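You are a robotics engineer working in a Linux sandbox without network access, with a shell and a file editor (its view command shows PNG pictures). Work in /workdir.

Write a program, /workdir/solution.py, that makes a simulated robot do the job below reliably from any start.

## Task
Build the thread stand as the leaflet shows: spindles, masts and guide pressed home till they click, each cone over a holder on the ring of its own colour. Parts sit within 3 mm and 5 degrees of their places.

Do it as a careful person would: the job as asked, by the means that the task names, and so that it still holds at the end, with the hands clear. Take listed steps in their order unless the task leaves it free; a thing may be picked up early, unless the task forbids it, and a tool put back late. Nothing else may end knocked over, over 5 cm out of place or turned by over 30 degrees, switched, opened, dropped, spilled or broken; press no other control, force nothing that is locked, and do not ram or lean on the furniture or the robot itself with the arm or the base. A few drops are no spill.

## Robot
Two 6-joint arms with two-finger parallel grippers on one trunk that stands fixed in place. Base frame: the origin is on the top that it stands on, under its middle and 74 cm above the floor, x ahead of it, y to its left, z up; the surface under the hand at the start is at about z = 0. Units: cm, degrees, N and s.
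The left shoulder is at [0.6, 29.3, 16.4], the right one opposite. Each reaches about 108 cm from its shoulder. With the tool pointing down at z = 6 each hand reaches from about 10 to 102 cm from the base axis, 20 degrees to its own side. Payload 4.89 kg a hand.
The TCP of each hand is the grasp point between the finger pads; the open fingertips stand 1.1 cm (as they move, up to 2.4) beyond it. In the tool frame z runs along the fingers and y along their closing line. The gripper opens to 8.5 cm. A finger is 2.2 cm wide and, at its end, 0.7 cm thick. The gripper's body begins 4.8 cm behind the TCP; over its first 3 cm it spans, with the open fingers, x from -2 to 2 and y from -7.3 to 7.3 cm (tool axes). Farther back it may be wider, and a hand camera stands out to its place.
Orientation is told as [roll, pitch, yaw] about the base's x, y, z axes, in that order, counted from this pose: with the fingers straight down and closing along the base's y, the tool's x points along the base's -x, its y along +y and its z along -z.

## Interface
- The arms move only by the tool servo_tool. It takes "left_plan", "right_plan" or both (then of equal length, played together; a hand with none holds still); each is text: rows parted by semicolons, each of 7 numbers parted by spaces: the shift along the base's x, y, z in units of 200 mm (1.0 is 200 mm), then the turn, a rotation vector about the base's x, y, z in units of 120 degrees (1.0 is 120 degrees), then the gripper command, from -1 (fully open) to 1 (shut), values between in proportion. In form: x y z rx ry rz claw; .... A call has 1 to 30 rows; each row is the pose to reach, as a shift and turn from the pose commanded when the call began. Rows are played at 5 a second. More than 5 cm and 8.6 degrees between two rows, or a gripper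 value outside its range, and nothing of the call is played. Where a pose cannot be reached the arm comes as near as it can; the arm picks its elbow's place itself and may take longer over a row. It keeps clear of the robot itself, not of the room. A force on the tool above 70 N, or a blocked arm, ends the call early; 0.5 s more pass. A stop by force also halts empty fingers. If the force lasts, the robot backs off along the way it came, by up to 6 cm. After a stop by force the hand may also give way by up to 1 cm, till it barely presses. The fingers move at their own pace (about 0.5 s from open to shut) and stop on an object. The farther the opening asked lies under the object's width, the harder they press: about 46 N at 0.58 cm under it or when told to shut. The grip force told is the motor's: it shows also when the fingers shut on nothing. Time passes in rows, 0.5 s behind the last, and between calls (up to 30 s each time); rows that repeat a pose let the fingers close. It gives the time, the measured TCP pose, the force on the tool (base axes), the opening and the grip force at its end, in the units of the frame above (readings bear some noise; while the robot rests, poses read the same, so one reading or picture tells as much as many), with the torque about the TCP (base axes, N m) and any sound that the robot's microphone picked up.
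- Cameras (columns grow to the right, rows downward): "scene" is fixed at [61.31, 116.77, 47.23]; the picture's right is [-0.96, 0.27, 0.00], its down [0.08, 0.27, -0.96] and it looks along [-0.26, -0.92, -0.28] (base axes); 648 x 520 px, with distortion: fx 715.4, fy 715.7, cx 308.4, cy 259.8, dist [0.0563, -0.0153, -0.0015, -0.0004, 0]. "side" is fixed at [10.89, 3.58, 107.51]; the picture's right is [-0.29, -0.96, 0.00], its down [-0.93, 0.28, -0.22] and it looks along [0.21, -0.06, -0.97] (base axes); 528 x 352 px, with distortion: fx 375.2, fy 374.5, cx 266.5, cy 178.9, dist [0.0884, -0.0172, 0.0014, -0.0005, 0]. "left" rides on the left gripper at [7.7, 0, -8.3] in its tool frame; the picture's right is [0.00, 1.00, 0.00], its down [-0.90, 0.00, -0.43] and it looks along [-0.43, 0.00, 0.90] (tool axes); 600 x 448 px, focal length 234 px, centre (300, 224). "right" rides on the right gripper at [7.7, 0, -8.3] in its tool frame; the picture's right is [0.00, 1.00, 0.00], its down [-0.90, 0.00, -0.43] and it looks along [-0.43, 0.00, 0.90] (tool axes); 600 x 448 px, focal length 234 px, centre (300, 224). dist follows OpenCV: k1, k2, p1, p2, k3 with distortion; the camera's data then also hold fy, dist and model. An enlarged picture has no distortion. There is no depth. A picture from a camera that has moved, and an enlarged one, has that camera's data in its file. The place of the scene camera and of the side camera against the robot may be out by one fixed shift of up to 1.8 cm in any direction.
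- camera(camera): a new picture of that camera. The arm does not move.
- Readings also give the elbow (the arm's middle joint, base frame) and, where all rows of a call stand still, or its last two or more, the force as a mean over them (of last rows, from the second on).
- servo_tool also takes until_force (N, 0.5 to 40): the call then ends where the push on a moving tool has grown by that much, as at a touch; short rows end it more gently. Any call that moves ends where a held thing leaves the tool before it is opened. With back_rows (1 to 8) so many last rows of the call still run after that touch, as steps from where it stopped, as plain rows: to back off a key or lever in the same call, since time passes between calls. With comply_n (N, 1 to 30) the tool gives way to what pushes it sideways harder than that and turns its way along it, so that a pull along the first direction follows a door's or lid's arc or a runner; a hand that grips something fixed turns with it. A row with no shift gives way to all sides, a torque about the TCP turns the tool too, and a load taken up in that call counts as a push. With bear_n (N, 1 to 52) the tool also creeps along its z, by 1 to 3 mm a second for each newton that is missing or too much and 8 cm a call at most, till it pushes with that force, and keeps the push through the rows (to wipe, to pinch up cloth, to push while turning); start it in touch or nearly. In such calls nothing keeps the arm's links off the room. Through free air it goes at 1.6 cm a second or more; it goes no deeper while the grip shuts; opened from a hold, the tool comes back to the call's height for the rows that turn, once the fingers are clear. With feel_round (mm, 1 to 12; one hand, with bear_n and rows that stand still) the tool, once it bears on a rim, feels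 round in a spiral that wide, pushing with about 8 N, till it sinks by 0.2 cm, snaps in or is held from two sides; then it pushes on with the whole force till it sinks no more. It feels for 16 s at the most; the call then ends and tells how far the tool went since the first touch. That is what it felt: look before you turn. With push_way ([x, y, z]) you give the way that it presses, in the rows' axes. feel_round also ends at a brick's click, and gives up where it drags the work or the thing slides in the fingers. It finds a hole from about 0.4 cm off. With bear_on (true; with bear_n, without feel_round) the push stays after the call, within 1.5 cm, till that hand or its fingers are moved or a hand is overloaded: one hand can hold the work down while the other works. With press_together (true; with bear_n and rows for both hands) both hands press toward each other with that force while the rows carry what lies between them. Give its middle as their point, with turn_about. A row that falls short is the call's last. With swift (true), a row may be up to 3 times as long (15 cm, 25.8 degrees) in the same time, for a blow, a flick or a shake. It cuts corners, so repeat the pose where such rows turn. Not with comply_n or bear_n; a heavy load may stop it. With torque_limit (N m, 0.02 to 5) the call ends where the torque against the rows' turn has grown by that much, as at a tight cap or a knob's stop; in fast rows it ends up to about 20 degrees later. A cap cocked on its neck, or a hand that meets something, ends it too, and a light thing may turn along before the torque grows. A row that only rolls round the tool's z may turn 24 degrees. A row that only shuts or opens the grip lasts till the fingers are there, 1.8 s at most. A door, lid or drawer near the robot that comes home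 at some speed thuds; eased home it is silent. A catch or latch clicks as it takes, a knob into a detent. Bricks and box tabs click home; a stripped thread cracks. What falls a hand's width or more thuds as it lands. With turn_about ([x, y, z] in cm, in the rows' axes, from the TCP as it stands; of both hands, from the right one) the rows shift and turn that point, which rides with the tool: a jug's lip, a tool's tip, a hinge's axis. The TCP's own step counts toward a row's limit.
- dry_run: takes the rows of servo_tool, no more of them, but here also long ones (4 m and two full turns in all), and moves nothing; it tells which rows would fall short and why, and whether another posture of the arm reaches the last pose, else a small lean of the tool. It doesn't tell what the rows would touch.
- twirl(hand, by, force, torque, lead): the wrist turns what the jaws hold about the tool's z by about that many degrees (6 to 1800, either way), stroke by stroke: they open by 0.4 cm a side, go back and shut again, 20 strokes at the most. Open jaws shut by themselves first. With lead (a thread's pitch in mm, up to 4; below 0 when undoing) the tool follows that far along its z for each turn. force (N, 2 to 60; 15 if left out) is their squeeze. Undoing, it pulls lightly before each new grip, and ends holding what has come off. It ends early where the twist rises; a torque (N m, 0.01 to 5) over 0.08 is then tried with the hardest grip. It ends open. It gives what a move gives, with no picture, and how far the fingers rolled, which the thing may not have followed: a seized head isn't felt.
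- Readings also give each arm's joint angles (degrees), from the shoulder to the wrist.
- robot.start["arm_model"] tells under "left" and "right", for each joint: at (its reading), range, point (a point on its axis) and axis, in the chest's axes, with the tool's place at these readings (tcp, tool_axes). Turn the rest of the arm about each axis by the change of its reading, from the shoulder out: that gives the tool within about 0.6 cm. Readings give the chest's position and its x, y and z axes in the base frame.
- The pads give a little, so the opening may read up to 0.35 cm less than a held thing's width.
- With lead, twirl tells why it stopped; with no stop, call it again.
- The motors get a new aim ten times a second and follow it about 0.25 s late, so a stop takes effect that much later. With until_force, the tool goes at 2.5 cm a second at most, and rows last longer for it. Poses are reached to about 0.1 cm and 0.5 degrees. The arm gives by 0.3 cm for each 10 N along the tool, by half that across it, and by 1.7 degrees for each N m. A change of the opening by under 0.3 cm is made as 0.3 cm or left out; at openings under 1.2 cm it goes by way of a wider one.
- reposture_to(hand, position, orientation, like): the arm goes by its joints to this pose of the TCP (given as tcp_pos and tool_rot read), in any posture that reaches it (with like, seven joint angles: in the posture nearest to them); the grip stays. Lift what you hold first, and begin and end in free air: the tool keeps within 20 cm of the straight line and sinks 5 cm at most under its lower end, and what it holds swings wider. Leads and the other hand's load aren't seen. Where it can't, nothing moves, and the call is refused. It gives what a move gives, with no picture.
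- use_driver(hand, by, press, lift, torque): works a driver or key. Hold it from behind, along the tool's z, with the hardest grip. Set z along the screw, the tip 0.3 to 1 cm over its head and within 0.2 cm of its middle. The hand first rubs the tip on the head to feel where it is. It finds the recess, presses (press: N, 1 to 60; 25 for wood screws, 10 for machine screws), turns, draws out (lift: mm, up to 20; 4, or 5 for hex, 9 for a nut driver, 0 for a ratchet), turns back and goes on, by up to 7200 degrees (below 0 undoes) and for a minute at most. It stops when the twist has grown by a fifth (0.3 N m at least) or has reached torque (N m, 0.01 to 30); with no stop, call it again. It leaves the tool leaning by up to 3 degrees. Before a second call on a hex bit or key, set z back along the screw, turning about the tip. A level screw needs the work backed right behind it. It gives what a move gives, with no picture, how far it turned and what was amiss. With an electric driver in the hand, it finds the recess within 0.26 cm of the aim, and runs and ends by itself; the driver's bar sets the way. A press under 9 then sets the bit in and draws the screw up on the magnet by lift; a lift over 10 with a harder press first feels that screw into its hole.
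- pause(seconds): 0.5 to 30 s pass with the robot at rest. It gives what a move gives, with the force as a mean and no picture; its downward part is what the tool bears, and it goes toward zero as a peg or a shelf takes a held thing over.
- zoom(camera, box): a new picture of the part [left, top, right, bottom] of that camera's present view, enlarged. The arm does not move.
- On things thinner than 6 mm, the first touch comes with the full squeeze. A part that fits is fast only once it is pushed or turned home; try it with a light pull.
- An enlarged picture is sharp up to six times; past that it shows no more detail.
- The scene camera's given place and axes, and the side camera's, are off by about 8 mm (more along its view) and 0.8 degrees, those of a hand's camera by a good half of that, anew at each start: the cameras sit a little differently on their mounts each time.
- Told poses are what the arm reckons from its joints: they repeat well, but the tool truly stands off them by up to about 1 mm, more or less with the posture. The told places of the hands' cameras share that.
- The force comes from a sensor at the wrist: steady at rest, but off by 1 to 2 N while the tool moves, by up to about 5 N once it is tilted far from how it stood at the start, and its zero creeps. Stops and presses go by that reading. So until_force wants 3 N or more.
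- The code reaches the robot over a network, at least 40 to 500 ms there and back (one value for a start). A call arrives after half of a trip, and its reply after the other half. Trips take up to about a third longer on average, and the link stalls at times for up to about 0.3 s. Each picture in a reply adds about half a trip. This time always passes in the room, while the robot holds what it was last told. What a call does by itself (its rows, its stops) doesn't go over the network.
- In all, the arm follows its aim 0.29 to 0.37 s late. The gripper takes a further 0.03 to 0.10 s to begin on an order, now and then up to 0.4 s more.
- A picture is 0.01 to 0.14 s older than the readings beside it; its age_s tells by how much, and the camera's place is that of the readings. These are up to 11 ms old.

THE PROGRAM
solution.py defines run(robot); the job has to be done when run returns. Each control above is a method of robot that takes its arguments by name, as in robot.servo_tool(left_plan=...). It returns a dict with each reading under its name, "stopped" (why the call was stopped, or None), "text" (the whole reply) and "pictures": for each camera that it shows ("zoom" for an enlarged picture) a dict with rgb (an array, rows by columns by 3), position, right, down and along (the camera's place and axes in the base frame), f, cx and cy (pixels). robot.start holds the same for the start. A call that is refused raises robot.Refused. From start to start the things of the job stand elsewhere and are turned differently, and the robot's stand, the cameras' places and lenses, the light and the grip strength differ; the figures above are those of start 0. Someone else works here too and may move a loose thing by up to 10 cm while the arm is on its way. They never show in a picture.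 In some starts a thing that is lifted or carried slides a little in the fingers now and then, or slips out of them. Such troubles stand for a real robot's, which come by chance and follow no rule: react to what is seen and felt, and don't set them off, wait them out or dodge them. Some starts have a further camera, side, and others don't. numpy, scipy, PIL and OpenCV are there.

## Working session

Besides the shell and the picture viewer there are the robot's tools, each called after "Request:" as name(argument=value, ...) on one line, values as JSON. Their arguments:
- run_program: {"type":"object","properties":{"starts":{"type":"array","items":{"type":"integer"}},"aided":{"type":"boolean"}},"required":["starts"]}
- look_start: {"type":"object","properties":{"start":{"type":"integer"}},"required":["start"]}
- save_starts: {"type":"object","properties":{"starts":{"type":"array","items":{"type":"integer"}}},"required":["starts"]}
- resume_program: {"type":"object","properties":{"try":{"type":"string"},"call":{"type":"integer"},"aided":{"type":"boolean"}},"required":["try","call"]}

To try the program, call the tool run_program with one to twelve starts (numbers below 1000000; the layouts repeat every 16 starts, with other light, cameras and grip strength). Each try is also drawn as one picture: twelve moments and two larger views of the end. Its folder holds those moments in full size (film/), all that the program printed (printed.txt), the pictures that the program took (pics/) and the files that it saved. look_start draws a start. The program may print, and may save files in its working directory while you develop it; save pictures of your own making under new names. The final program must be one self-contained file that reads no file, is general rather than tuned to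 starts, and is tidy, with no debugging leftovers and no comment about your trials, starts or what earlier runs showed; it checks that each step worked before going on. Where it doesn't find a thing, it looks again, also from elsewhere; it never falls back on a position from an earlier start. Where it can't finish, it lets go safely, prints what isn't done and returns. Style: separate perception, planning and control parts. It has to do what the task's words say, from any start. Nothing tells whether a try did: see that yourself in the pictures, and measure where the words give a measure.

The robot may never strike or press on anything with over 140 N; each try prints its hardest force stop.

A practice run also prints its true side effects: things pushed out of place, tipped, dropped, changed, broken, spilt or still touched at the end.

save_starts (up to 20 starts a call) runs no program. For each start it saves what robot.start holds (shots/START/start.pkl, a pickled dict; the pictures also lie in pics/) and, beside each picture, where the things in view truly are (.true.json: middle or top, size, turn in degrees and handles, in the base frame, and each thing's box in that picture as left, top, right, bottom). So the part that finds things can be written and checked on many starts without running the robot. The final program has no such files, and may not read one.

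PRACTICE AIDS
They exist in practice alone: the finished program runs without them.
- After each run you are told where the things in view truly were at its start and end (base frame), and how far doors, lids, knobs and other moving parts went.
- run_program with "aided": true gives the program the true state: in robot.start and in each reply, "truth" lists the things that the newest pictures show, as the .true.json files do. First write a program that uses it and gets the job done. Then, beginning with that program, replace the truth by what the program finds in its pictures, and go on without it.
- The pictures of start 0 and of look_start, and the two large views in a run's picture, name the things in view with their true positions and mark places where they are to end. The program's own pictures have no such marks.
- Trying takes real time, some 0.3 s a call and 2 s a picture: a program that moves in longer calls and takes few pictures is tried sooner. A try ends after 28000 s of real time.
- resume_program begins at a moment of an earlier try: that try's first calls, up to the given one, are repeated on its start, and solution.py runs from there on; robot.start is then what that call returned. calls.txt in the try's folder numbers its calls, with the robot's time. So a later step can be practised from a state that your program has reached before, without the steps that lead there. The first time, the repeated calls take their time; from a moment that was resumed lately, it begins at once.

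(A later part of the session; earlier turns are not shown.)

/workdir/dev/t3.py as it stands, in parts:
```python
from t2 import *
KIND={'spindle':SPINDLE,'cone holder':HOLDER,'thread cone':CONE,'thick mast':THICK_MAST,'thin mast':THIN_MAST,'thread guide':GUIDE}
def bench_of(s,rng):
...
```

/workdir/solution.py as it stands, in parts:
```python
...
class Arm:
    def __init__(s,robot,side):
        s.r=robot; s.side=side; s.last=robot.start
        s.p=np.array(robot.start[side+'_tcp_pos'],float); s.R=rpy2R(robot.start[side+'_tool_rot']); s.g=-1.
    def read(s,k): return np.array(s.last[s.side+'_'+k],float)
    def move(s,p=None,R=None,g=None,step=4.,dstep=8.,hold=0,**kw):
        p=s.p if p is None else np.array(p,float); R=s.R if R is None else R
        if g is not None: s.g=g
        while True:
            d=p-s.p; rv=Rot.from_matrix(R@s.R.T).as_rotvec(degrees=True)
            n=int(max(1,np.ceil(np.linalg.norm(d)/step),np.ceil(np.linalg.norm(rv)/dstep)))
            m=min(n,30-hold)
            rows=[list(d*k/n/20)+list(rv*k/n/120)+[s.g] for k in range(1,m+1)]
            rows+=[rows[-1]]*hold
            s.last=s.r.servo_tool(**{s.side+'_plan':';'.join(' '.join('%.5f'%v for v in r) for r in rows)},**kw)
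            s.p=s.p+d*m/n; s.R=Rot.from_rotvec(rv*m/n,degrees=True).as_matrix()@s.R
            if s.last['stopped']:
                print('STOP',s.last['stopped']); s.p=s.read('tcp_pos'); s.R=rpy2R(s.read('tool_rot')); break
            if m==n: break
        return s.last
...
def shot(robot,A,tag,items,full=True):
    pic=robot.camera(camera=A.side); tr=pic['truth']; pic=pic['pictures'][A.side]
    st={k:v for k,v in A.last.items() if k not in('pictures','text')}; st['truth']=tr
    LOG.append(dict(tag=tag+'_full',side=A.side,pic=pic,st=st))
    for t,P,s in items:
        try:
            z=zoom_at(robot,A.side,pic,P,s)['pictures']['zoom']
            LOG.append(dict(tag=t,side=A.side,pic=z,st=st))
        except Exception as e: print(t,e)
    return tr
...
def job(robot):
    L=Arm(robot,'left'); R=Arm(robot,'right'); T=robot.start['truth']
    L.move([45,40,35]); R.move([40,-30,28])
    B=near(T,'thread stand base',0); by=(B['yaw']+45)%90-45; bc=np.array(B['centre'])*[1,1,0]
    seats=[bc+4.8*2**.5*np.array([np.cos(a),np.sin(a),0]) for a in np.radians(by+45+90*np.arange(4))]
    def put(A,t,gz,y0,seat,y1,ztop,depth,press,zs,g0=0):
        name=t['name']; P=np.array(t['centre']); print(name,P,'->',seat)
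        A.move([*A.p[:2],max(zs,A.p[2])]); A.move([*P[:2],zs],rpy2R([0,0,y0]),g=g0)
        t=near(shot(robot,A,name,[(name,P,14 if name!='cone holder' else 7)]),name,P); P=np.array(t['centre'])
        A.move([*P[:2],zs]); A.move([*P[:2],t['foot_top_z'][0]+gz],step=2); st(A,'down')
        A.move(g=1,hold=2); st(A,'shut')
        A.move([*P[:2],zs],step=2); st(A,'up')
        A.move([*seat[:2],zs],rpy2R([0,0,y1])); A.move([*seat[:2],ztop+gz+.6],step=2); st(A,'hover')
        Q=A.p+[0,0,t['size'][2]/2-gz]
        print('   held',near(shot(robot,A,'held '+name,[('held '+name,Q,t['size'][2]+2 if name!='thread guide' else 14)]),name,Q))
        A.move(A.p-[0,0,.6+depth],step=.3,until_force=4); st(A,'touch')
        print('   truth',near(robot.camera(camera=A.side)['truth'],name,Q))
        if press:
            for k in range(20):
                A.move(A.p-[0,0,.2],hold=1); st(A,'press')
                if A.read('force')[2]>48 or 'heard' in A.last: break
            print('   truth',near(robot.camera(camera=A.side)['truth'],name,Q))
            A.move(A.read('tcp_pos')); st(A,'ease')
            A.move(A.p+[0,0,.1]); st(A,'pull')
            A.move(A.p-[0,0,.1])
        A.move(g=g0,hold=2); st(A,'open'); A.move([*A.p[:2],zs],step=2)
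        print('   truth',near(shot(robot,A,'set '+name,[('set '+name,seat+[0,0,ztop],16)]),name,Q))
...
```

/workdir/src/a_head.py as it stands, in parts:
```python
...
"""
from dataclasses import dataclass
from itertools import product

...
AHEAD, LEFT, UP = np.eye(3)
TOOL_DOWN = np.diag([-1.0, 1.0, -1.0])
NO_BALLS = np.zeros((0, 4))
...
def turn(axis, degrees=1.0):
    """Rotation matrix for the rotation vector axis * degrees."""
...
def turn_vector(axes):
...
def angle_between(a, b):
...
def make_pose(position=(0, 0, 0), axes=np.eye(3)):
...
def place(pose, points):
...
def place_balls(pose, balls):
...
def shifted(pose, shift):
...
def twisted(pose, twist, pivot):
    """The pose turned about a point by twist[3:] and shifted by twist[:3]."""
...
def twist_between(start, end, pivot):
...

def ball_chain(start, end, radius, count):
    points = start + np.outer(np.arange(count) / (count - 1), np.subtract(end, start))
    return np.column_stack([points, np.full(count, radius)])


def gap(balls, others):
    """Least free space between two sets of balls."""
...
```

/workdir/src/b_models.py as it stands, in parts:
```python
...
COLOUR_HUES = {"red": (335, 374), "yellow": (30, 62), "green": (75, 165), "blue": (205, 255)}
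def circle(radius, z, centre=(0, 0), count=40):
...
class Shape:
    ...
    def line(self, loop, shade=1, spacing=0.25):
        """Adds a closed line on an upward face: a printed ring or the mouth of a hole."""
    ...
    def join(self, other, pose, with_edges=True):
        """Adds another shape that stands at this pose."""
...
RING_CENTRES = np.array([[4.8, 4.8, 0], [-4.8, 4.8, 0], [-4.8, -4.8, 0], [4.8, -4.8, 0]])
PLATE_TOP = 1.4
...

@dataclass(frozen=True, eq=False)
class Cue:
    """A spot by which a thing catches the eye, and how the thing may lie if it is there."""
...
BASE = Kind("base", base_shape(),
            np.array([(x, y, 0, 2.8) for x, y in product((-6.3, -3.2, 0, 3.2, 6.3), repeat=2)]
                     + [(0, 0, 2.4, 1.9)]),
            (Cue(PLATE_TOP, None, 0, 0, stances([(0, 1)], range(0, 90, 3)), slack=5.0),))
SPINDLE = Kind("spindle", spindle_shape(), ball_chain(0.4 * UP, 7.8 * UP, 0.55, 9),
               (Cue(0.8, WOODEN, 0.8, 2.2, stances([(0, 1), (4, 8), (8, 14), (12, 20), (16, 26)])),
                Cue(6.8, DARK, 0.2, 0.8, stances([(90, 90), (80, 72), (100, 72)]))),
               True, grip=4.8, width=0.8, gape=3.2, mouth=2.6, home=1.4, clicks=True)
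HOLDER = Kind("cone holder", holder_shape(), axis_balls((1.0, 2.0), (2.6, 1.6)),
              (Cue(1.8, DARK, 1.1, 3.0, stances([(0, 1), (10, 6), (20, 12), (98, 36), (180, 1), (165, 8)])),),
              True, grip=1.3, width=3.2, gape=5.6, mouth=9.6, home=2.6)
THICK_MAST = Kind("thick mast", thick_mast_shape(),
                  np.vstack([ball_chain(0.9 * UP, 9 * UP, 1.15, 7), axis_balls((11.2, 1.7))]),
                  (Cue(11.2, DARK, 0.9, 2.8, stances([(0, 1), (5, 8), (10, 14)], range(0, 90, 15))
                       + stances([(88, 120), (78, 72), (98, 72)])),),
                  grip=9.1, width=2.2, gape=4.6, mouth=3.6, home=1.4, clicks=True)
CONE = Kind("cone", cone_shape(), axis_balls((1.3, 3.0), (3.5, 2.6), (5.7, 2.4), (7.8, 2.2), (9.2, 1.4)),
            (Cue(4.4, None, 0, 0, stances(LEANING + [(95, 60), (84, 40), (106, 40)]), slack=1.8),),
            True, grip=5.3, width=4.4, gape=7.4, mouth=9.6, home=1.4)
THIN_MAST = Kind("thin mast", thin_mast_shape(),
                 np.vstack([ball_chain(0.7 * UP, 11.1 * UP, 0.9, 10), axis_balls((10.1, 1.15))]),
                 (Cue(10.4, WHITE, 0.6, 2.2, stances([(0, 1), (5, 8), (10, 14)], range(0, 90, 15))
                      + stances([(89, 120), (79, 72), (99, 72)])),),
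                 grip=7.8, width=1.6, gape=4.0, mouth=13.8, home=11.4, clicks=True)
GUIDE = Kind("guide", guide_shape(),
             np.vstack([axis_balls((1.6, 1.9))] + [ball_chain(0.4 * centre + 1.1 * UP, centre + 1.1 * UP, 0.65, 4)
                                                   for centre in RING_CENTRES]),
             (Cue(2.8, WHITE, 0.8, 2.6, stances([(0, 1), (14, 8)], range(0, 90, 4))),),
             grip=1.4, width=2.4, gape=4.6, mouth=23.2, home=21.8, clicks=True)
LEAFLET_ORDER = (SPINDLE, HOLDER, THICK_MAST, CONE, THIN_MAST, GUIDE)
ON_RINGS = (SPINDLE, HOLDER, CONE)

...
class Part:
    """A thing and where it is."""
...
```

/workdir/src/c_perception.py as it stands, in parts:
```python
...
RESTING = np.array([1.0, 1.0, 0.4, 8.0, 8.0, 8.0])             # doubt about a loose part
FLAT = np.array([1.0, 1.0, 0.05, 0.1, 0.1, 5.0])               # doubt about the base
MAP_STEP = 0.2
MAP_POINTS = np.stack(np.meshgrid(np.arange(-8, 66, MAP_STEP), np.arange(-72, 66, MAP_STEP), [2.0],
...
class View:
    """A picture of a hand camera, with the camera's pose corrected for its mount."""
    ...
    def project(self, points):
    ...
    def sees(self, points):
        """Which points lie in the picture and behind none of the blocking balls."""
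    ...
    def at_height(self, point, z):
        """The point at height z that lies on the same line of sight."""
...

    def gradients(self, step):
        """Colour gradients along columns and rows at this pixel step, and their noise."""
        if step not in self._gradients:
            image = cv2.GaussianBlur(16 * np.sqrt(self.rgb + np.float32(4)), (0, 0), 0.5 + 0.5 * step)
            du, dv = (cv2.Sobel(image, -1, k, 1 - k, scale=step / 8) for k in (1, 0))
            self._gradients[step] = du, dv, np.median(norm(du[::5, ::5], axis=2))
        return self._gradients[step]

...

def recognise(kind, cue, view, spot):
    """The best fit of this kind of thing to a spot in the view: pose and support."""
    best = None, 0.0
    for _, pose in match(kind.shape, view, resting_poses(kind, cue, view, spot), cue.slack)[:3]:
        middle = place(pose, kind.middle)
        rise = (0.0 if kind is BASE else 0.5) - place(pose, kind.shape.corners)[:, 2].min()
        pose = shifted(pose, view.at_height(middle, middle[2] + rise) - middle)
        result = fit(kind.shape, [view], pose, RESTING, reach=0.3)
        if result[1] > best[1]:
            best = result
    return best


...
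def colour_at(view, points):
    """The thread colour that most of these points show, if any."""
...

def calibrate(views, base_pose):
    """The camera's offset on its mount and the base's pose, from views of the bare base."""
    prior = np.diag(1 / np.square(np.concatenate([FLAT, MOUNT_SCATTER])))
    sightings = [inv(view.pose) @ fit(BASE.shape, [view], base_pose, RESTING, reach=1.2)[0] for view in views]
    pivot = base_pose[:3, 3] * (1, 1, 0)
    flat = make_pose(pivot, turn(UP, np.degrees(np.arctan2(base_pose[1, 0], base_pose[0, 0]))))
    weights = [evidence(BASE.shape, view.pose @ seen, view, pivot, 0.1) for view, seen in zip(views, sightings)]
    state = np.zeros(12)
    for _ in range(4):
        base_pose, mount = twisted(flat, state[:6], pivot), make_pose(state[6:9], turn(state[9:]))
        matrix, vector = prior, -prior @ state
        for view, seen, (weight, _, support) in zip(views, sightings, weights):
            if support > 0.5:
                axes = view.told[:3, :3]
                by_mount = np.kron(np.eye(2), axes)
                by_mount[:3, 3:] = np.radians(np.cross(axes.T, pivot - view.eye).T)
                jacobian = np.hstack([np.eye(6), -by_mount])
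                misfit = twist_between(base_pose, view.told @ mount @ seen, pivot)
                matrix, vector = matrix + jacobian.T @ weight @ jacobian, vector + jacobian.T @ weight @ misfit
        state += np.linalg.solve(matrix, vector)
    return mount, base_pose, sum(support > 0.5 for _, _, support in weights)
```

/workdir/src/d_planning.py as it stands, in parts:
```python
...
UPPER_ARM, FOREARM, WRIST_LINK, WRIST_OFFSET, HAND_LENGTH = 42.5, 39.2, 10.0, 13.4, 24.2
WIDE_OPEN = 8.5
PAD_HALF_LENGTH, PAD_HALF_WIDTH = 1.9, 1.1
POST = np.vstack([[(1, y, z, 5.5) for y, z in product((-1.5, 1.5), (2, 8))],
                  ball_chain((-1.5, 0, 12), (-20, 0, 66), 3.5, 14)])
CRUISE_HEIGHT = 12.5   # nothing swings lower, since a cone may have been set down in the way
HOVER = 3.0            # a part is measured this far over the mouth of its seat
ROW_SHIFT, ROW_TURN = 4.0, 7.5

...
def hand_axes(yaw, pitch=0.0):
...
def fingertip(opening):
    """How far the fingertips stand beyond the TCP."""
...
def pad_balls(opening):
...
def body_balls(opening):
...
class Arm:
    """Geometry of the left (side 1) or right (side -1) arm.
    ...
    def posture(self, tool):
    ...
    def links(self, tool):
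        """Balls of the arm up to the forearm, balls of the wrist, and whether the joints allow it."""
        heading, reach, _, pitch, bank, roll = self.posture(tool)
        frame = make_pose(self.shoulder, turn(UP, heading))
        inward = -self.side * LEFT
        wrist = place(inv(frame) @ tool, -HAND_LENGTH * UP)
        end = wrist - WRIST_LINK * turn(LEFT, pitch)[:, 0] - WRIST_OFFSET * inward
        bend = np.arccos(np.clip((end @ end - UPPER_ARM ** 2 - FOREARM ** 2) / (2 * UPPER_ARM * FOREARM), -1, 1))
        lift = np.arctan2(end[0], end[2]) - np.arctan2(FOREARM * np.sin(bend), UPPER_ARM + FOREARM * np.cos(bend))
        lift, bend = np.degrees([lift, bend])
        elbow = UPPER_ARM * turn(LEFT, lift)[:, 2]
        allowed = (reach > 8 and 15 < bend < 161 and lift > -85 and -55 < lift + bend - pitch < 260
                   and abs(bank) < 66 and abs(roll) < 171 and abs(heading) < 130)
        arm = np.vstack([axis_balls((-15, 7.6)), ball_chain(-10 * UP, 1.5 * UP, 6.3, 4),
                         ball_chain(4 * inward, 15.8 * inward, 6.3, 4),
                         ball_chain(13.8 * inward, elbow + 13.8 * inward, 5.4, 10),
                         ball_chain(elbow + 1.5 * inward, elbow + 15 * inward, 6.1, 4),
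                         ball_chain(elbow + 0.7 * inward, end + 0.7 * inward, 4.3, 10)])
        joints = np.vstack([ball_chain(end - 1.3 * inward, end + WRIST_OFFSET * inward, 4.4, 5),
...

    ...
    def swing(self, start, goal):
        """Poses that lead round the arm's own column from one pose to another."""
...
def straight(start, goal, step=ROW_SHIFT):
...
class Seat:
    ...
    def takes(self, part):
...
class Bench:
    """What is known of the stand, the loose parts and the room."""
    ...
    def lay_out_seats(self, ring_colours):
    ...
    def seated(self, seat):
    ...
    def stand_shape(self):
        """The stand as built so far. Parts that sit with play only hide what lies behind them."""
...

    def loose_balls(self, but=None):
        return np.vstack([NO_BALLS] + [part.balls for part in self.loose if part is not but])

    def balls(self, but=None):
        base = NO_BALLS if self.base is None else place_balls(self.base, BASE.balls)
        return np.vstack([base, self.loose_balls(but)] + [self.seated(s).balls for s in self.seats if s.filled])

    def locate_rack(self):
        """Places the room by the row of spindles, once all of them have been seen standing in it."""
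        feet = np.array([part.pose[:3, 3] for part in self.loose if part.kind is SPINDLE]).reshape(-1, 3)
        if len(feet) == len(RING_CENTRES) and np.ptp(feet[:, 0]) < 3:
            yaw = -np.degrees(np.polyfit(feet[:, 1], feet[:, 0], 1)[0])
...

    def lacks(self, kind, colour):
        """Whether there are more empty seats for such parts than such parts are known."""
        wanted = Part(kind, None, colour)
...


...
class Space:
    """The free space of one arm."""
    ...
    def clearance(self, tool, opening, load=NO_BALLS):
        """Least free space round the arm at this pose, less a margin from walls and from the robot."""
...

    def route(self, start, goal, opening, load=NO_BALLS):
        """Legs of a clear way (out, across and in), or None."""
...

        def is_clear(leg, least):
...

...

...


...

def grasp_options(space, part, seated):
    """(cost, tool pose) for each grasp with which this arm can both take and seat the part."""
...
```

```bash
cd /workdir && python3 - <<'EOF'
p='src/d_planning.py'; s=open(p).read()
a=s.index("    def route(self"); 
s=s[:a]+'''    def is_clear(self, poses, opening, load, least):
        return all(self.clearance(pose, opening, load) >= least for pose in poses)

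    def way_up(self, pose, opening, load, height):
        """The end of a clear straight way that brings hand and load to this height, or None."""
        balls = place_balls(pose, np.vstack([pad_balls(opening), body_balls(opening), load]))
        rise = max(0.0, height - (balls[:, 2] - balls[:, 3]).min())
        least = min(0.2, self.clearance(pose, opening, load) - 0.4)
        outward = turn(UP, self.arm.posture(pose)[0])[:, 0]
        for way in (UP, UP - 2 * pose[:3, 2], 2 * UP + outward, UP + outward, UP + 2 * outward):
            top = shifted(pose, way * rise / way[2])
            if self.is_clear(straight(pose, top, 1.5), opening, load, least):
                return top
        return None

    def route(self, start, goal, opening, load=NO_BALLS):
        """Legs of a clear way (up, across and down), or None."""
        if self.clearance(goal, opening, load) < 0:
            return None
        hand = np.vstack([pad_balls(opening), body_balls(opening), load])
        for height in CRUISE_HEIGHT + np.array([0, 4, 8, 13, 18, 24]):
            out, over = (self.way_up(pose, opening, load, height) for pose in (start, goal))
            if out is None or over is None:
                return None
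            across = self.arm.swing(out, over)
            least = min(0.5, *(self.clearance(pose, opening, load) - 0.3 for pose in (out, over)))
            if (all(gap(place_balls(pose, hand), self.things) > 2.0 for pose in across)
                    and self.is_clear(across, opening, load, least)):
                return [straight(start, out, 3.0), across, straight(over, goal, 3.0)]
        return None


def tightness(clearance):
    """Cost of a pose that leaves little room."""
    return np.inf if clearance < 0.05 else 30 / min(clearance + 0.2, 2.0) - 15


def plumbed(part):
    """The part's pose, set upright if it nearly is."""
    axis = part.pose[:3, 2]
    if angle_between(axis, UP) > 6:
        return part.pose
    twist = np.concatenate([np.zeros(3), np.degrees(np.cross(axis, UP))])
    return twisted(part.pose, twist, place(part.pose, part.kind.grip * UP))


def spins(kind):
    return range(0, 360, 15 if kind.is_round else 90)


def grip_pose(kind, lean):
    """Pose of the tool in the frame of a part that it grips, leaning about its closing line."""
    axes = hand_axes(0, lean)
    pads = kind.grip + PAD_HALF_LENGTH * abs(axes[2, 2]) + 0.9 * abs(axes[2, 0])
    return make_pose(pads * UP + (PAD_HALF_LENGTH - fingertip(kind.width)) * axes[:, 2], axes)


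def grasps(part, lean):
    """Tool poses round the part's axis that grip it from above, clear of the bench."""
    kind, pose = part.kind, plumbed(part)
    level = np.degrees(np.arctan2(pose[2, 1], pose[2, 0])) if kind.is_round else 0
    tips = [(x * PAD_HALF_WIDTH, y * (kind.gape / 2 + 0.7), fingertip(kind.width))
            for x, y in product((-1, 1), repeat=2)]
    tools = [pose @ make_pose(axes=turn(UP, level + spin)) @ grip_pose(kind, lean) for spin in spins(kind)]
    return [shifted(tool, max(0.0, part.corners[:, 2].min() + 0.1 - place(tool, tips)[:, 2].min()) * UP)
            for tool in tools if tool[2, 2] < -0.25 and abs(tool[2, 1]) < 0.3]


def stand_off(part, tool):
    """The pose back along the tool's axis at which the fingertips are well clear of the part."""
    depth = min(fingertip(part.kind.width) - place(inv(tool), part.corners)[:, 2].min(), 5.0)
    return shifted(tool, -(depth + 2.5) * tool[:3, 2])


def over_seat(kind, tool, height=HOVER):
    """The pose that holds a part this far over the mouth of its seat, from the one that seats it."""
    return shifted(tool, (kind.mouth - kind.home + height) * UP)


def seatings(space, seated, in_hand):
    """(cost, tool pose) for each way to hold a part on its seat, the best first."""
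    kind, options = seated.kind, []
    for spin in spins(kind):
        tool = seated.pose @ make_pose(axes=turn(UP, spin)) @ inv(in_hand)
        room = min(space.clearance(pose, kind.gape) for pose in (tool, over_seat(kind, tool)))
        options.append((tightness(room) + 4 * (1 + tool[0, 0]), tool))
    return sorted((option for option in options if option[0] < np.inf), key=lambda option: option[0])


def grasp_options(space, part, seated):
    """Yields (cost, tool pose) for the grasps with which an arm can take and seat a part, the best first."""
    options = []
    for lean in (0, -15, 15, -25, 25, -35, 35, -45, 45, -55, 55, -65, 65, -75, 75, -90, 90):
        while options and options[0][0] < abs(lean):
            yield options.pop(0)
        tools = grasps(part, lean)
        ways_to_seat = tools and seatings(space, seated, inv(grip_pose(part.kind, lean)))
        for tool in tools if ways_to_seat else []:
            room = min(space.clearance(pose, part.kind.gape) for pose in [tool, *straight(tool, stand_off(part, tool))])
            _, reach, *_, roll = space.arm.posture(tool)
            strain = abs(lean) + 0.06 * abs(roll) + 0.1 * abs(reach - 35) + 60 * abs(tool[2, 1])
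            if tightness(room) < np.inf:
                options.append((strain + tightness(room) + ways_to_seat[0][0], tool))
        options.sort(key=lambda option: option[0])
    yield from options


def best_grasp(space, start, part, seated, failed):
    """Cost and tool pose of the best grasp that has a way in and out and is unlike the failed ones."""
    for cost, tool in grasp_options(space, part, seated):
        load = place_balls(inv(tool) @ part.pose, part.kind.balls)
        if (not any(is_near(tool, other, 3.0, 25.0) for other in failed)
                and space.way_up(shifted(tool, LIFT * UP), part.kind.width, load, CRUISE_HEIGHT + 4) is not None
                and space.route(start, stand_off(part, tool), part.kind.gape)):
            return cost, tool
    return np.inf, None


def viewing_pose(target, height, yaw, pitch):
    """Tool pose at this height from which the hand's camera has a point in the clear."""
    axes = hand_axes(yaw, pitch)
    eye, sight = axes @ CAMERA_PLACE, axes @ (-0.3, 0, 1)
    return make_pose(target - eye - sight * (target[2] - height - eye[2]) / sight[2], axes)


def calibration_poses(arm, base):
    return [viewing_pose(base[:3, 3], 20, yaw * arm.side, pitch)
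            for yaw, pitch in ((-115, -15), (-55, 25), (10, -15), (80, 10))]


def lookouts(arm):
    """Poses from which a hand looks over its side of the bench, the most telling first."""
    return [viewing_pose(np.array([x, y * arm.side, 0]), height, yaw * arm.side, pitch)
            for x, y, height, yaw, pitch in ((36, 30, 30, 0, 15), (16, 26, 28, -45, 30), (40, 6, 30, -30, 15),
                                             (22, 42, 26, -10, 30), (48, 36, 28, 0, 0), (16, 8, 28, -30, 30))]


def watch_poses(arm, base):
    """Poses from which an idle hand watches the stand from its own side, the best first."""
    x, y, _ = np.zeros(3) if base is None else base[:3, 3]
    return [make_pose((max(x, 35), y + arm.side * distance, 35), hand_axes(-90 * arm.side, -15))
            for distance in (34, 31, 28, 25, 22)]


'''
s=s.replace("ROW_SHIFT, ROW_TURN = 4.0, 7.5","LIFT = 2.5             # a part is first lifted straight up by this much, out of its cup\nROW_SHIFT, ROW_TURN = 4.0, 7.2")
s=s.replace("WIDE_OPEN = 8.5\n","WIDE_OPEN = 8.5\nCAMERA_PLACE = np.array([7.7, 0, -8.3])\n")
open(p,'w').write(s)
p='src/a_head.py'; s=open(p).read()
s=s.replace('''def ball_chain(''','''def is_near(pose, other, shift, degrees):
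    twist = twist_between(pose, other, pose[:3, 3])
    return norm(twist[:3]) < shift and norm(twist[3:]) < degrees


def ball_chain(''')
open(p,'w').write(s)
p='src/c_perception.py'; s=open(p).read()
s=s.replace('''    def gradients(self, step):''','''    def box_round(self, points, margin):
        """The part of the picture, in its proportions, that holds these points and a margin."""
        pixels = np.clip(self.project(points), 0, self.size)
        low, high = pixels.min(axis=0), pixels.max(axis=0)
        needed = high - low + 2 * margin * self.focal / self.depth(points).mean()
        size = self.size * np.clip((needed / self.size).max(), 1 / 6, 1)
        corner = np.clip((low + high - size) / 2, 0, self.size - size)
        return [round(value) for value in (*corner, *(corner + size))]

    def gradients(self, step):''')
open(p,'w').write(s)
EOF
cat > src/e_control.py <<'EOF'
# =============================================================================
# Control
# =============================================================================

ROWS_PER_CALL = 15
SIDE_STIFFNESS = 60.0   # N for each cm that the arm gives sideways
STILL = np.zeros(6)


class Setback(Exception):
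    """A step has not worked."""


class Link:
    """The robot's controls, its latest readings and the clicks that it has heard."""

    def __init__(self, robot):
        self.robot = robot
        self.readings = robot.start
        self.clicks = 0

    def call(self, control, **arguments):
        try:
            reply = getattr(self.robot, control)(**arguments)
        except self.robot.Refused as refusal:
            raise Setback(f"the robot refused a call ({refusal})") from refusal
        self.readings = {**self.readings, **reply}
        self.clicks += any(word in str(reply.get("heard")) for word in ("snap", "click"))
        return reply


class Hand:
    """Moves one arm, works its fingers and takes pictures with its camera."""

    def __init__(self, link, name):
        self.link, self.name = link, name
        self.arm = Arm(1 if name == "left" else -1)
        self.mount = np.eye(4)
        self.finder = View(link.readings["pictures"][name], self.mount)
        self.camera = inv(self.pose) @ self.finder.told
        self.asked_opening = self.opening
        self.held = None   # the part in the fingers, with its pose in the tool frame

    def _read(self, what):
        return np.array(self.link.readings[f"{self.name}_{what}"], float)

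    @property
    def pose(self):
        axes = Rotation.from_euler("xyz", self._read("tool_rot"), degrees=True).as_matrix()
        return make_pose(self._read("tcp_pos"), axes @ TOOL_DOWN)

    @property
    def force(self):
        return self._read("force")

    @property
    def opening(self):
        return float(np.clip(self._read("opening"), 0, WIDE_OPEN))

    @property
    def balls(self):
        return self.arm.balls(self.pose, self.opening)

    @property
    def load(self):
        return self.held.balls if self.held else NO_BALLS

    def box_round(self, points, margin):
        self.finder.pose = self.pose @ self.camera @ self.mount
        return self.finder.box_round(points, margin)

    def picture(self, box=None):
        if box is None:
            return View(self.link.call("camera", camera=self.name)["pictures"][self.name], self.mount)
        return View(self.link.call("zoom", camera=self.name, box=box)["pictures"]["zoom"], self.mount)

    def play(self, twists, **options):
        """Plays rows, each a twist from the present pose; tells why they were stopped, if they were."""
        claw = 1 - 2 * self.asked_opening / WIDE_OPEN
        rows = (" ".join(f"{value:.5f}" for value in (*twist[:3] / 20, *twist[3:] / 120, claw)) for twist in twists)
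        stopped = self.link.call("servo_tool", **{f"{self.name}_plan": ";".join(rows)}, **options)["stopped"]
        if self.held and self.opening < 0.5 * self.held.kind.width:
            self.held = None
            raise Setback("the part has slipped from the fingers")
        return stopped

    def follow(self, poses, **options):
        for first in range(0, len(poses), ROWS_PER_CALL):
            start = self.pose
            stopped = self.play([twist_between(start, pose, start[:3, 3])
                                 for pose in poses[first:first + ROWS_PER_CALL]], **options)
            if stopped:
                return stopped
        return None

    def go(self, poses):
        """Follows poses through free air."""
        if not is_near(self.pose, poses[-1], 0.05, 0.2):
            stopped = self.follow(poses)
            if stopped or not is_near(self.pose, poses[-1], 0.6, 2.5):
                raise Setback(stopped or f"the {self.name} arm fell short of a pose")

    def go_straight(self, goal):
        self.go(straight(self.pose, goal, 1.5))

    def feel_toward(self, goal, force, step=0.4):
        """Goes toward a pose till it meets this force; tells whether it has met it."""
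        return bool(self.follow(straight(self.pose, goal, step), until_force=force))

    def feel_for_hole(self):
        self.play([STILL] * 3, bear_n=10, feel_round=5, push_way=[0, 0, -1])

    def give_way(self, force):
        """Shifts sideways by as much as this force has bent the arm."""
        self.play([np.concatenate([force[:2] / SIDE_STIFFNESS, np.zeros(4)])])

    def bear_down(self, force):
        self.play([STILL] * 8, bear_n=force)

    def set_opening(self, opening):
        if opening != self.asked_opening:
            self.asked_opening = opening
            self.play([STILL] * 3)

    def grip(self, part):
        self.set_opening(0.0)
        if abs(self.opening - part.kind.width) > 0.3 + 0.12 * part.kind.width:
            opening = self.opening
            self.set_opening(part.kind.gape)
            raise Setback(f"the fingers shut to {opening:.1f} cm, which is not its width")
        self.held = Part(part.kind, inv(self.pose) @ part.pose, part.colour)

    def release(self):
        kind, self.held = self.held.kind, None
        self.set_opening(kind.gape)


class Rig:
    """Both hands at the bench: moves them clear of all that is known, and looks through them."""

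    def __init__(self, robot):
        self.link = Link(robot)
        self.hands = [Hand(self.link, "right"), Hand(self.link, "left")]
        self.bench = Bench()

    def other(self, hand):
        return self.hands[hand is self.hands[0]]

    def space(self, hand, but=None):
        return Space(hand.arm, self.bench.balls(but), self.other(hand).balls, self.bench.rack)

    def travel(self, hand, goals):
        """Goes to the first of these poses to which there is a clear way; tells whether there was one."""
        for goal in goals:
            legs = self.space(hand).route(hand.pose, goal, hand.opening, hand.load)
            if legs:
                for leg in legs:
                    hand.go(leg)
                return True
        return False

    def park(self, hand):
        goals = watch_poses(hand.arm, self.bench.base)
        return is_near(hand.pose, goals[0], 1.0, 2.0) or self.travel(hand, goals)

    def look(self, hand, box, hidden_by):
        view = hand.picture(box)
        view.blockers = np.vstack([hidden_by, hand.balls, self.other(hand).balls, POST])
        return view

    def look_at(self, hand, points, margin, hidden_by):
        return self.look(hand, hand.box_round(points, margin), hidden_by)


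EOF
cat > src/f_job.py <<'EOF'
# =============================================================================
# The job
# =============================================================================

RECOGNISED, CONFIRMED = 0.6, 0.45   # edge support for a thing that is new, and for one that is expected
IN_FINGERS = np.array([0.6, 0.15, 0.6, 4.0, 8.0, 4.0])
ATTEMPTS = 8


class Scout:
    """Finds and measures things, and keeps the bench up to date."""

    def __init__(self, rig):
        self.rig, self.bench = rig, rig.bench

    def tour(self):
        """Brings one hand after the other to its lookouts, and yields it at each."""
        for poses in zip(*(lookouts(hand.arm) for hand in self.rig.hands)):
            for hand, pose in zip(self.rig.hands, poses):
                if self.rig.travel(hand, [pose]) or self.rig.park(self.rig.other(hand)) and self.rig.travel(hand, [pose]):
                    yield hand

    def find_base(self):
        for hand in chain(self.rig.hands, self.tour()):
            for spot in spots(self.rig.look(hand, None, NO_BALLS), BASE, BASE.cues[0])[:3]:
                view = self.rig.look_at(hand, spot[None], 13.0, NO_BALLS)
                pose, support = recognise(BASE, BASE.cues[0], view, spot)
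                if support > RECOGNISED:
                    self.bench.base = pose
                    return
        raise Setback("the base is nowhere to be seen")

    def calibrate_cameras(self):
        """Looks at the bare base from all round: this places cameras and base, and shows the colours."""
        votes = []
        for hand in self.rig.hands:
            self.rig.park(self.rig.other(hand))
            corners = place(self.bench.base, BASE.shape.corners)
            views = [self.rig.look_at(hand, corners, 0.5, NO_BALLS)
                     for pose in calibration_poses(hand.arm, self.bench.base) if self.rig.travel(hand, [pose])]
            hand.mount, self.bench.base, good = calibrate(views, self.bench.base)
            if good < 2:
                raise Setback(f"the {hand.name} camera has had no good look at the base")
            votes += [ring_colours(view, self.bench.base) for view in views]
        colours = max(votes, key=votes.count)
        if set(colours) != set(COLOUR_HUES):
            raise Setback("the colours of the rings cannot be told apart")
        self.bench.lay_out_seats(colours)

    def examine(self, hand, spot, kind, cue, colour):
        """Enlarges a spot and notes the part that it turns out to be, if any."""
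        extent = norm(kind.shape.corners - cue.height * UP, axis=1).max()
        view = self.rig.look_at(hand, spot[None], extent + cue.slack + 0.5, self.bench.part_balls())
        pose, support = recognise(kind, cue, view, spot)
        if support > RECOGNISED:
            part = Part(kind, pose, colour)
            if gap(part.balls, self.bench.part_balls()) > -1.0 and -0.8 < part.corners[:, 2].min() < 3.0:
                self.bench.loose.append(part)

    def scan(self, hand, box=None):
        """Seeks the missing parts in what a hand sees from where it is."""
        view = self.rig.look(hand, box, NO_BALLS)
        robot = view.blockers
        for kind, colour in self.bench.missing():
            for cue in kind.cues:
                view.blockers = np.vstack([robot, self.bench.part_balls()])
                for spot in spots(view, kind, cue, colour)[:6]:
                    view.blockers = np.vstack([robot, self.bench.part_balls()])
                    if (kind, colour) in self.bench.missing() and view.sees(spot[None]):
                        self.examine(hand, view.at_height(spot, cue.height), kind, cue, colour)

    def survey(self):
        for hand in self.tour():
            self.scan(hand)
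            self.bench.locate_rack()
            if not self.bench.missing():
                return

    def confirm(self, hand, part, earlier=()):
        """Measures a loose part anew from close by, and forgets it if it has gone."""
        view = self.rig.look_at(hand, part.corners, 1.5, self.bench.part_balls(but=part))
        pose, support = fit(part.kind.shape, [*earlier, view], part.pose, RESTING, reach=0.6)
        if support < CONFIRMED:
            self.bench.loose.remove(part)
            raise Setback("it is no longer where it was seen")
        part.pose = pose
        return view

    def measure_stand(self, hand):
        shape = self.bench.stand_shape()
        hidden_by = np.vstack([self.bench.loose_balls(), place_balls(hand.pose, hand.load)])
        view = self.rig.look_at(hand, place(self.bench.base, shape.corners), 0.0, hidden_by)
        pose, support = fit(shape, [view], levelled(self.bench.base), FLAT)
        if support < CONFIRMED:
            raise Setback("the stand is no longer where it was seen")
        self.bench.base = pose

    def side_view(self, hand, part):
        """The watching hand's view of a part at the stand, placed by how it sees the stand."""
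        shape = self.bench.stand_shape()
        points = np.vstack([place(self.bench.base, shape.corners), part.corners])
        view = self.rig.look_at(self.rig.other(hand), points, 0.0, self.bench.loose_balls())
        seen, support = fit(shape, [view], self.bench.base, SIDE_VIEW_SCATTER)
        view.pose = self.bench.base @ inv(seen) @ view.pose
        view.blockers = np.vstack([view.blockers, self.bench.part_balls()])
        return [view] if support > CONFIRMED else []

    def measure_held(self, hand):
        """Measures how the part lies in the fingers, from the front and from the side."""
        part = Part(hand.held.kind, hand.pose @ hand.held.pose)
        views = self.side_view(hand, part) + [self.rig.look_at(hand, part.corners, 1.0, self.bench.part_balls())]
        pose, support = fit(part.kind.shape, views, part.pose, IN_FINGERS, frame=hand.pose)
        if support < CONFIRMED:
            raise Setback("it cannot be made out in the fingers")
        hand.held.pose = inv(hand.pose) @ pose

    def sees_seated(self, hand, seat):
        part = self.bench.seated(seat)
        views = self.side_view(hand, part) + [self.rig.look_at(hand, part.corners, 1.0, self.bench.part_balls())]
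        pose, support = fit(part.kind.shape, views, part.pose, RESTING)
        return (support > CONFIRMED and norm(place(pose, part.kind.middle) - part.middle) < 0.3
                and angle_between(pose[:3, 2], UP) < 5)


class Builder:
    """Takes the parts and sets them on the stand."""

    def __init__(self, robot):
        self.rig = Rig(robot)
        self.bench = self.rig.bench
        self.scout = Scout(self.rig)
        self.failed_grasps = []

    def choose(self, seat):
        """The part for a seat, with the hand and the tool pose that take it best."""
        options = [(*best_grasp(self.rig.space(hand, part), hand.pose, part, self.bench.seated(seat),
                                self.failed_grasps), hand, part)
                   for part in self.bench.loose if seat.takes(part) for hand in self.rig.hands]
        if not options:
            raise Setback("it is nowhere to be seen")
        _, tool, hand, part = min(options, key=lambda option: option[0])
        if tool is None:
            raise Setback("neither hand can get at it")
        return part, hand, tool

    def pick(self, seat):
        if not any(seat.takes(part) for part in self.bench.loose):
            self.scout.survey()
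            self.park_both()
        part, hand, tool = self.choose(seat)
        self.rig.park(self.rig.other(hand))
        hand.set_opening(part.kind.gape)
        grip = inv(plumbed(part)) @ tool
        if not self.rig.travel(hand, [stand_off(part, tool)]):
            raise Setback("the way to it is blocked")
        first = self.scout.confirm(hand, part)
        tool = plumbed(part) @ grip
        self.failed_grasps.append(tool)
        hand.go_straight(shifted(stand_off(part, tool), 1.5 * tool[:3, 2]))
        if hand.feel_toward(tool, 6) and not is_near(hand.pose, tool, 0.5, 3):
            raise Setback("the fingers met something on the way down")
        self.scout.confirm(hand, part, [first])
        hand.grip(part)
        self.failed_grasps.pop()
        self.bench.loose.remove(part)
        hand.go_straight(shifted(hand.pose, LIFT * UP))
        return hand

    def line_up(self, hand, seat):
        """Brings the held part over its seat; gives the tool pose that seats it."""
        for _ in range(3):
            options = seatings(self.rig.space(hand), self.bench.seated(seat), hand.held.pose)
            if not self.rig.travel(hand, [over_seat(seat.kind, tool) for _, tool in options]):
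                raise Setback("the way to its seat is blocked")
            self.scout.measure_stand(hand)
            self.scout.measure_held(hand)
            tool = nearest_seating(self.bench.seated(seat), hand.pose, hand.held.pose)
            if is_near(hand.pose, over_seat(seat.kind, tool), 1.0, 6.0):
                return tool
        raise Setback("it keeps shifting in the fingers")

    def lower(self, hand, seat, tool):
        """Lets the part down into or over its seat till it rests there."""
        hand.go_straight(over_seat(seat.kind, tool, 0.9))
        hand.go_straight(over_seat(seat.kind, tool, 0.4))
        weight = hand.force
        for force in (5, 10, 10, 12):
            hand.feel_toward(shifted(hand.pose, (tool[2, 3] - 0.3 - hand.pose[2, 3]) * UP), force)
            height = hand.pose[2, 3] - tool[2, 3]
            if height < 0.45:
                return
            if force > 5 and height > seat.kind.mouth - seat.kind.home - 0.4:
                hand.feel_for_hole()
            else:
                hand.give_way(hand.force - weight)
        raise Setback("it does not go onto its seat")

    def press_in_grip(self, hand, clicks):
        for force in (12, 22, 32):
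            if self.rig.link.clicks > clicks or not hand.feel_toward(shifted(hand.pose, -(0.5 + force / 25) * UP), force, 0.13):
                return

    def press_from_above(self, hand, seat, clicks):
        """Presses a part that stands in its seat with the shut fingertips."""
        hand.set_opening(0.0)
        under_tips = make_pose((seat.kind.length + fingertip(0.0)) * UP, TOOL_DOWN)
        options = seatings(self.rig.space(hand), self.bench.seated(seat), under_tips)
        if not self.rig.travel(hand, [shifted(tool, 1.5 * UP) for _, tool in options]):
            raise Setback("the way to its top is blocked")
        if not hand.feel_toward(shifted(hand.pose, -2.2 * UP), 5):
            raise Setback("it is not standing in its seat")
        for force in (25, 38, 52):
            if self.rig.link.clicks == clicks:
                hand.bear_down(force)
        hand.go_straight(shifted(hand.pose, 3.0 * UP))

    def set_down(self, hand, seat):
        tool = self.line_up(hand, seat)
        clicks = self.rig.link.clicks
        self.lower(hand, seat, tool)
        if seat.kind.clicks:
            self.press_in_grip(hand, clicks)
        hand.release()
        hand.go_straight(stand_off(self.bench.seated(seat), hand.pose))
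        if not seat.kind.clicks and not self.scout.sees_seated(hand, seat):
            print("NOT SEEN SEATED")
        seat.filled = True
        if seat.kind.clicks and self.rig.link.clicks == clicks:
            self.press_from_above(hand, seat, clicks)

    def back_off(self, hand):
        if hand.pose[2, 3] < 28:
            hand.follow(straight(hand.pose, shifted(hand.pose, 4 * UP), 1.5))

    def fill(self, seat):
        for _ in range(ATTEMPTS):
            try:
                hand = next((hand for hand in self.rig.hands if hand.held), None) or self.pick(seat)
                return self.set_down(hand, seat)
            except Setback as setback:
                print(f"{seat}: {setback}")
                for hand in self.rig.hands:
                    self.back_off(hand)
        raise Setback(f"the {seat} could not be set")

    def park_both(self):
        for hand in self.rig.hands + self.rig.hands[:1]:
            self.rig.park(hand)

    def build(self):
        self.park_both()
        self.scout.find_base()
        self.scout.calibrate_cameras()
        self.scout.survey()
        for kind in LEAFLET_ORDER:
            self.park_both()
            for seat in self.bench.seats:
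                if seat.kind is kind:
                    self.fill(seat)
        self.park_both()


def run(robot):
    builder = Builder(robot)
    try:
        builder.build()
        print("The thread stand is built.")
    except Setback as setback:
        print(f"Stopped: {setback}.")
EOF
python3 - <<'EOF'
p='/workdir/src/d_planning.py'; s=open(p).read()
a=s.index("    def loose_balls(self"); b=s.index("    def locate_rack")
s=s[:a]+'''    def loose_balls(self, but=None):
        return np.vstack([NO_BALLS] + [part.balls for part in self.loose if part is not but])

    def part_balls(self, but=None):
        return np.vstack([self.loose_balls(but)] + [self.seated(seat).balls for seat in self.seats if seat.filled])

    def balls(self, but=None):
        base = NO_BALLS if self.base is None else place_balls(self.base, BASE.balls)
        return np.vstack([base, self.part_balls(but)])

'''+s[b:]
a=s.index("    def lacks(self"); b=s.index("@dataclass\nclass Space")
s=s[:a]+'''    def missing(self):
        """Kinds and colours of the parts that are needed but not known, the most striking first."""
        needed = Counter((seat.kind, self.seated(seat).colour) for seat in self.seats if not seat.filled)
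        known = Counter((part.kind, part.colour) for part in self.loose)
        return sorted(needed - known, key=lambda wanted: SEARCH_ORDER.index(wanted[0]))


'''+s[b:]
s=s.replace('''def grasp_options(''','''def nearest_seating(seated, tool, in_hand):
    """The tool pose that seats a held part with the least turn about its axis."""
    axes = inv(seated.pose) @ tool @ in_hand
    spin = np.degrees(np.arctan2(axes[1, 0] - axes[0, 1], axes[0, 0] + axes[1, 1]))
    spin = spin if seated.kind.is_round else 90 * round(spin / 90)
    return seated.pose @ make_pose(axes=turn(UP, spin)) @ inv(in_hand)


def grasp_options(''')
open(p,'w').write(s)
p='/workdir/src/a_head.py'; s=open(p).read()
s=s.replace("from dataclasses import dataclass\nfrom itertools import product","from collections import Counter\nfrom dataclasses import dataclass\nfrom itertools import chain, product")
s=s.replace('''def is_near(''','''def levelled(pose):
    """The pose set flat on the bench."""
    return make_pose(pose[:3, 3] * (1, 1, 0), turn(UP, np.degrees(np.arctan2(pose[1, 0], pose[0, 0]))))


def is_near(''')
open(p,'w').write(s)
p='/workdir/src/b_models.py'; s=open(p).read()
s=s.replace("ON_RINGS =","SEARCH_ORDER = (CONE, THICK_MAST, THIN_MAST, SPINDLE, HOLDER, GUIDE)\nON_RINGS =")
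open(p,'w').write(s)
p='/workdir/src/c_perception.py'; s=open(p).read()
s=s.replace("MAP_STEP = 0.2","SIDE_VIEW_SCATTER = np.array([0.2, 0.2, 0.2, 0.2, 0.2, 0.2])   # of one hand's camera against the other's\nMAP_STEP = 0.2")
s=s.replace('''    pivot = base_pose[:3, 3] * (1, 1, 0)
    flat = make_pose(pivot, turn(UP, np.degrees(np.arctan2(base_pose[1, 0], base_pose[0, 0]))))
''','''    flat = levelled(base_pose)
    pivot = flat[:3, 3]
''')
s=s.replace('''def calibrate(''','''def ring_colours(view, base_pose):
    return [colour_at(view, place(base_pose, circle(2.2, PLATE_TOP, centre))) for centre in RING_CENTRES]


def calibrate(''')
open(p,'w').write(s)
EOF
cat > dev/debug_tail.py <<'EOF'


# ---------------- development wrapper ----------------
import pickle as _pk, time as _tm, traceback as _tb, sys as _sys
np.set_printoptions(suppress=True, linewidth=200, precision=2)
_EV = []; _N = [0]; _TRUTH = [None]; _T = [0.]
_NAMES = {'spindle':'spindle','cone holder':'cone holder','cone':'thread cone','thick mast':'thick mast','thin mast':'thin mast','guide':'thread guide','base':'thread stand base'}
_KINDS = {id(k.shape): k for k in (BASE,) + LEAFLET_ORDER}
_call0 = Link.call
def _call(self, control, **a):
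    r = _call0(self, control, **a); _N[0] += 1
    if 'truth' in r: _TRUTH[0] = r['truth']
    _T[0] = r.get('t', _T[0])
    _EV.append(('call', _N[0], control, a, {k: v for k, v in r.items() if k not in ('pictures', 'text', 'arm_model')}))
    if control == 'servo_tool':
        s = 'left' if 'left_plan' in a else 'right'
        ex = {k[:60]: str(v)[:110] for k, v in r.items() if k not in self.robot.start and 'joints allow' not in k and 'mean' not in k and k != 'truth' and 'as much as was asked' not in str(v)}
        if ex or len(a) > 1:
            print('    #%d' % _N[0], s, {k: v for k, v in a.items() if 'plan' not in k}, 'stop' if r['stopped'] else '', r[s + '_tcp_pos'], 'F', r[s + '_force'], 'op', r[s + '_opening'], ex or '')
    elif 'heard' in r: print('    #%d heard' % _N[0], r['heard'])
    return r
Link.call = _call
_view0 = View.__init__
def _view(self, *a, **k):
    _view0(self, *a, **k); self.n = _N[0]
View.__init__ = _view
def _vs(v): return dict(n=v.n, told=v.told, pose=v.pose.copy(), focal=v.focal, centre=v.centre, blockers=v.blockers.astype(np.float32))
def _err(kind, pose):
    if pose is None: return ''
    m = place(pose, kind.middle if kind is not BASE else 1.8 * UP); o = '%s tilt %.1f' % (m, angle_between(pose[:3, 2], UP))
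    c = [t for t in _TRUTH[0] or [] if t['name'] == _NAMES[kind.name]]
    if c:
        t = min(c, key=lambda t: norm(t['centre'] - m)); o += ' ERR %s true tilt %d' % (m - t['centre'], t['tilt'])
        if not kind.is_round: o += ' dyaw %.1f' % ((np.degrees(np.arctan2(pose[1, 0], pose[0, 0])) - t['yaw'] + 45) % 90 - 45)
    return o
_fit0 = fit
def fit(shape, views, guess, doubt, *a, **k):
    r = _fit0(shape, views, guess, doubt, *a, **k); who = _sys._getframe(1).f_code.co_name
    if who not in ('recognise', '<listcomp>', '<genexpr>', 'calibrate'):
        kind = _KINDS.get(id(shape), BASE)
        _EV.append(('fit', who, kind.name, [_vs(v) for v in views], guess, doubt, a, k, r, _TRUTH[0], [s.filled for s in _B[0].bench.seats]))
        print('  #%d %s %s sup %.2f moved %s' % (_N[0], who, kind.name, r[1], twist_between(guess, r[0], guess[:3, 3])), _err(kind, r[0]))
    return r
_rec0 = recognise
def recognise(kind, cue, view, spot, *a, **k):
    r = _rec0(kind, cue, view, spot, *a, **k)
    _EV.append(('rec', kind.name, kind.cues.index(cue), _vs(view), spot, r, _TRUTH[0]))
    print('  #%d recognise %s/%d at %s sup %.2f' % (_N[0], kind.name, kind.cues.index(cue), spot, r[1]), _err(BASE if kind.name == 'base' else kind, r[0]) if r[1] > .4 else '')
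    return r
_spots0 = spots
def spots(view, kind, cue, colour=None):
    r = _spots0(view, kind, cue, colour); _EV.append(('spots', kind.name, kind.cues.index(cue), colour, _vs(view), r, _TRUTH[0])); return r
_cal0 = calibrate
def calibrate(views, base):
    r = _cal0(views, base); _EV.append(('cal', [_vs(v) for v in views], base, r))
    print('  calibrate', len(views), r[2], r[0][:3, 3], turn_vector(r[0][:3, :3]), _err(BASE, r[1])); return r
_fill0 = Builder.fill
def _fill(self, seat, *a):
    print('== %s  (#%d t=%.0f real=%.0f)' % (getattr(seat, 'name', seat), _N[0], _T[0], _tm.time() - _T0[0])); return _fill0(self, seat, *a)
Builder.fill = _fill
_B = [None]; _T0 = [0]; _binit = Builder.__init__
def _bi(self, robot): _B[0] = self; _binit(self, robot)
Builder.__init__ = _bi
_grip0 = Hand.grip
def _grip(self, part):
    _grip0(self, part); print('  #%d grip' % _N[0], self.name, 'op', self.opening, 'posture', self.arm.posture(self.pose), 'in hand', place(self.held.pose, part.kind.grip * UP), self.held.pose[:3, 2])
Hand.grip = _grip
_run0 = run
def run(robot):
    _T0[0] = _tm.time()
    try: _run0(robot)
    except Exception: _tb.print_exc(file=_sys.stdout)
    print('END calls', _N[0], 't', _T[0], 'real %.0f' % (_tm.time() - _T0[0]))
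    _pk.dump(_EV, open('ev.pkl', 'wb'))
EOF
cat > dev/mk.sh <<'EOF'
#!/bin/bash
cd /workdir; cat src/[a-f]_*.py > solution.py
for f in "$@"; do cat dev/$f >> solution.py; done
python3 -c "import ast;ast.parse(open('solution.py').read())" && wc -l solution.py
EOF
chmod +x dev/mk.sh; dev/mk.sh debug_tail.py; python3 -c "import solution"
```

```text
1526 solution.py
```

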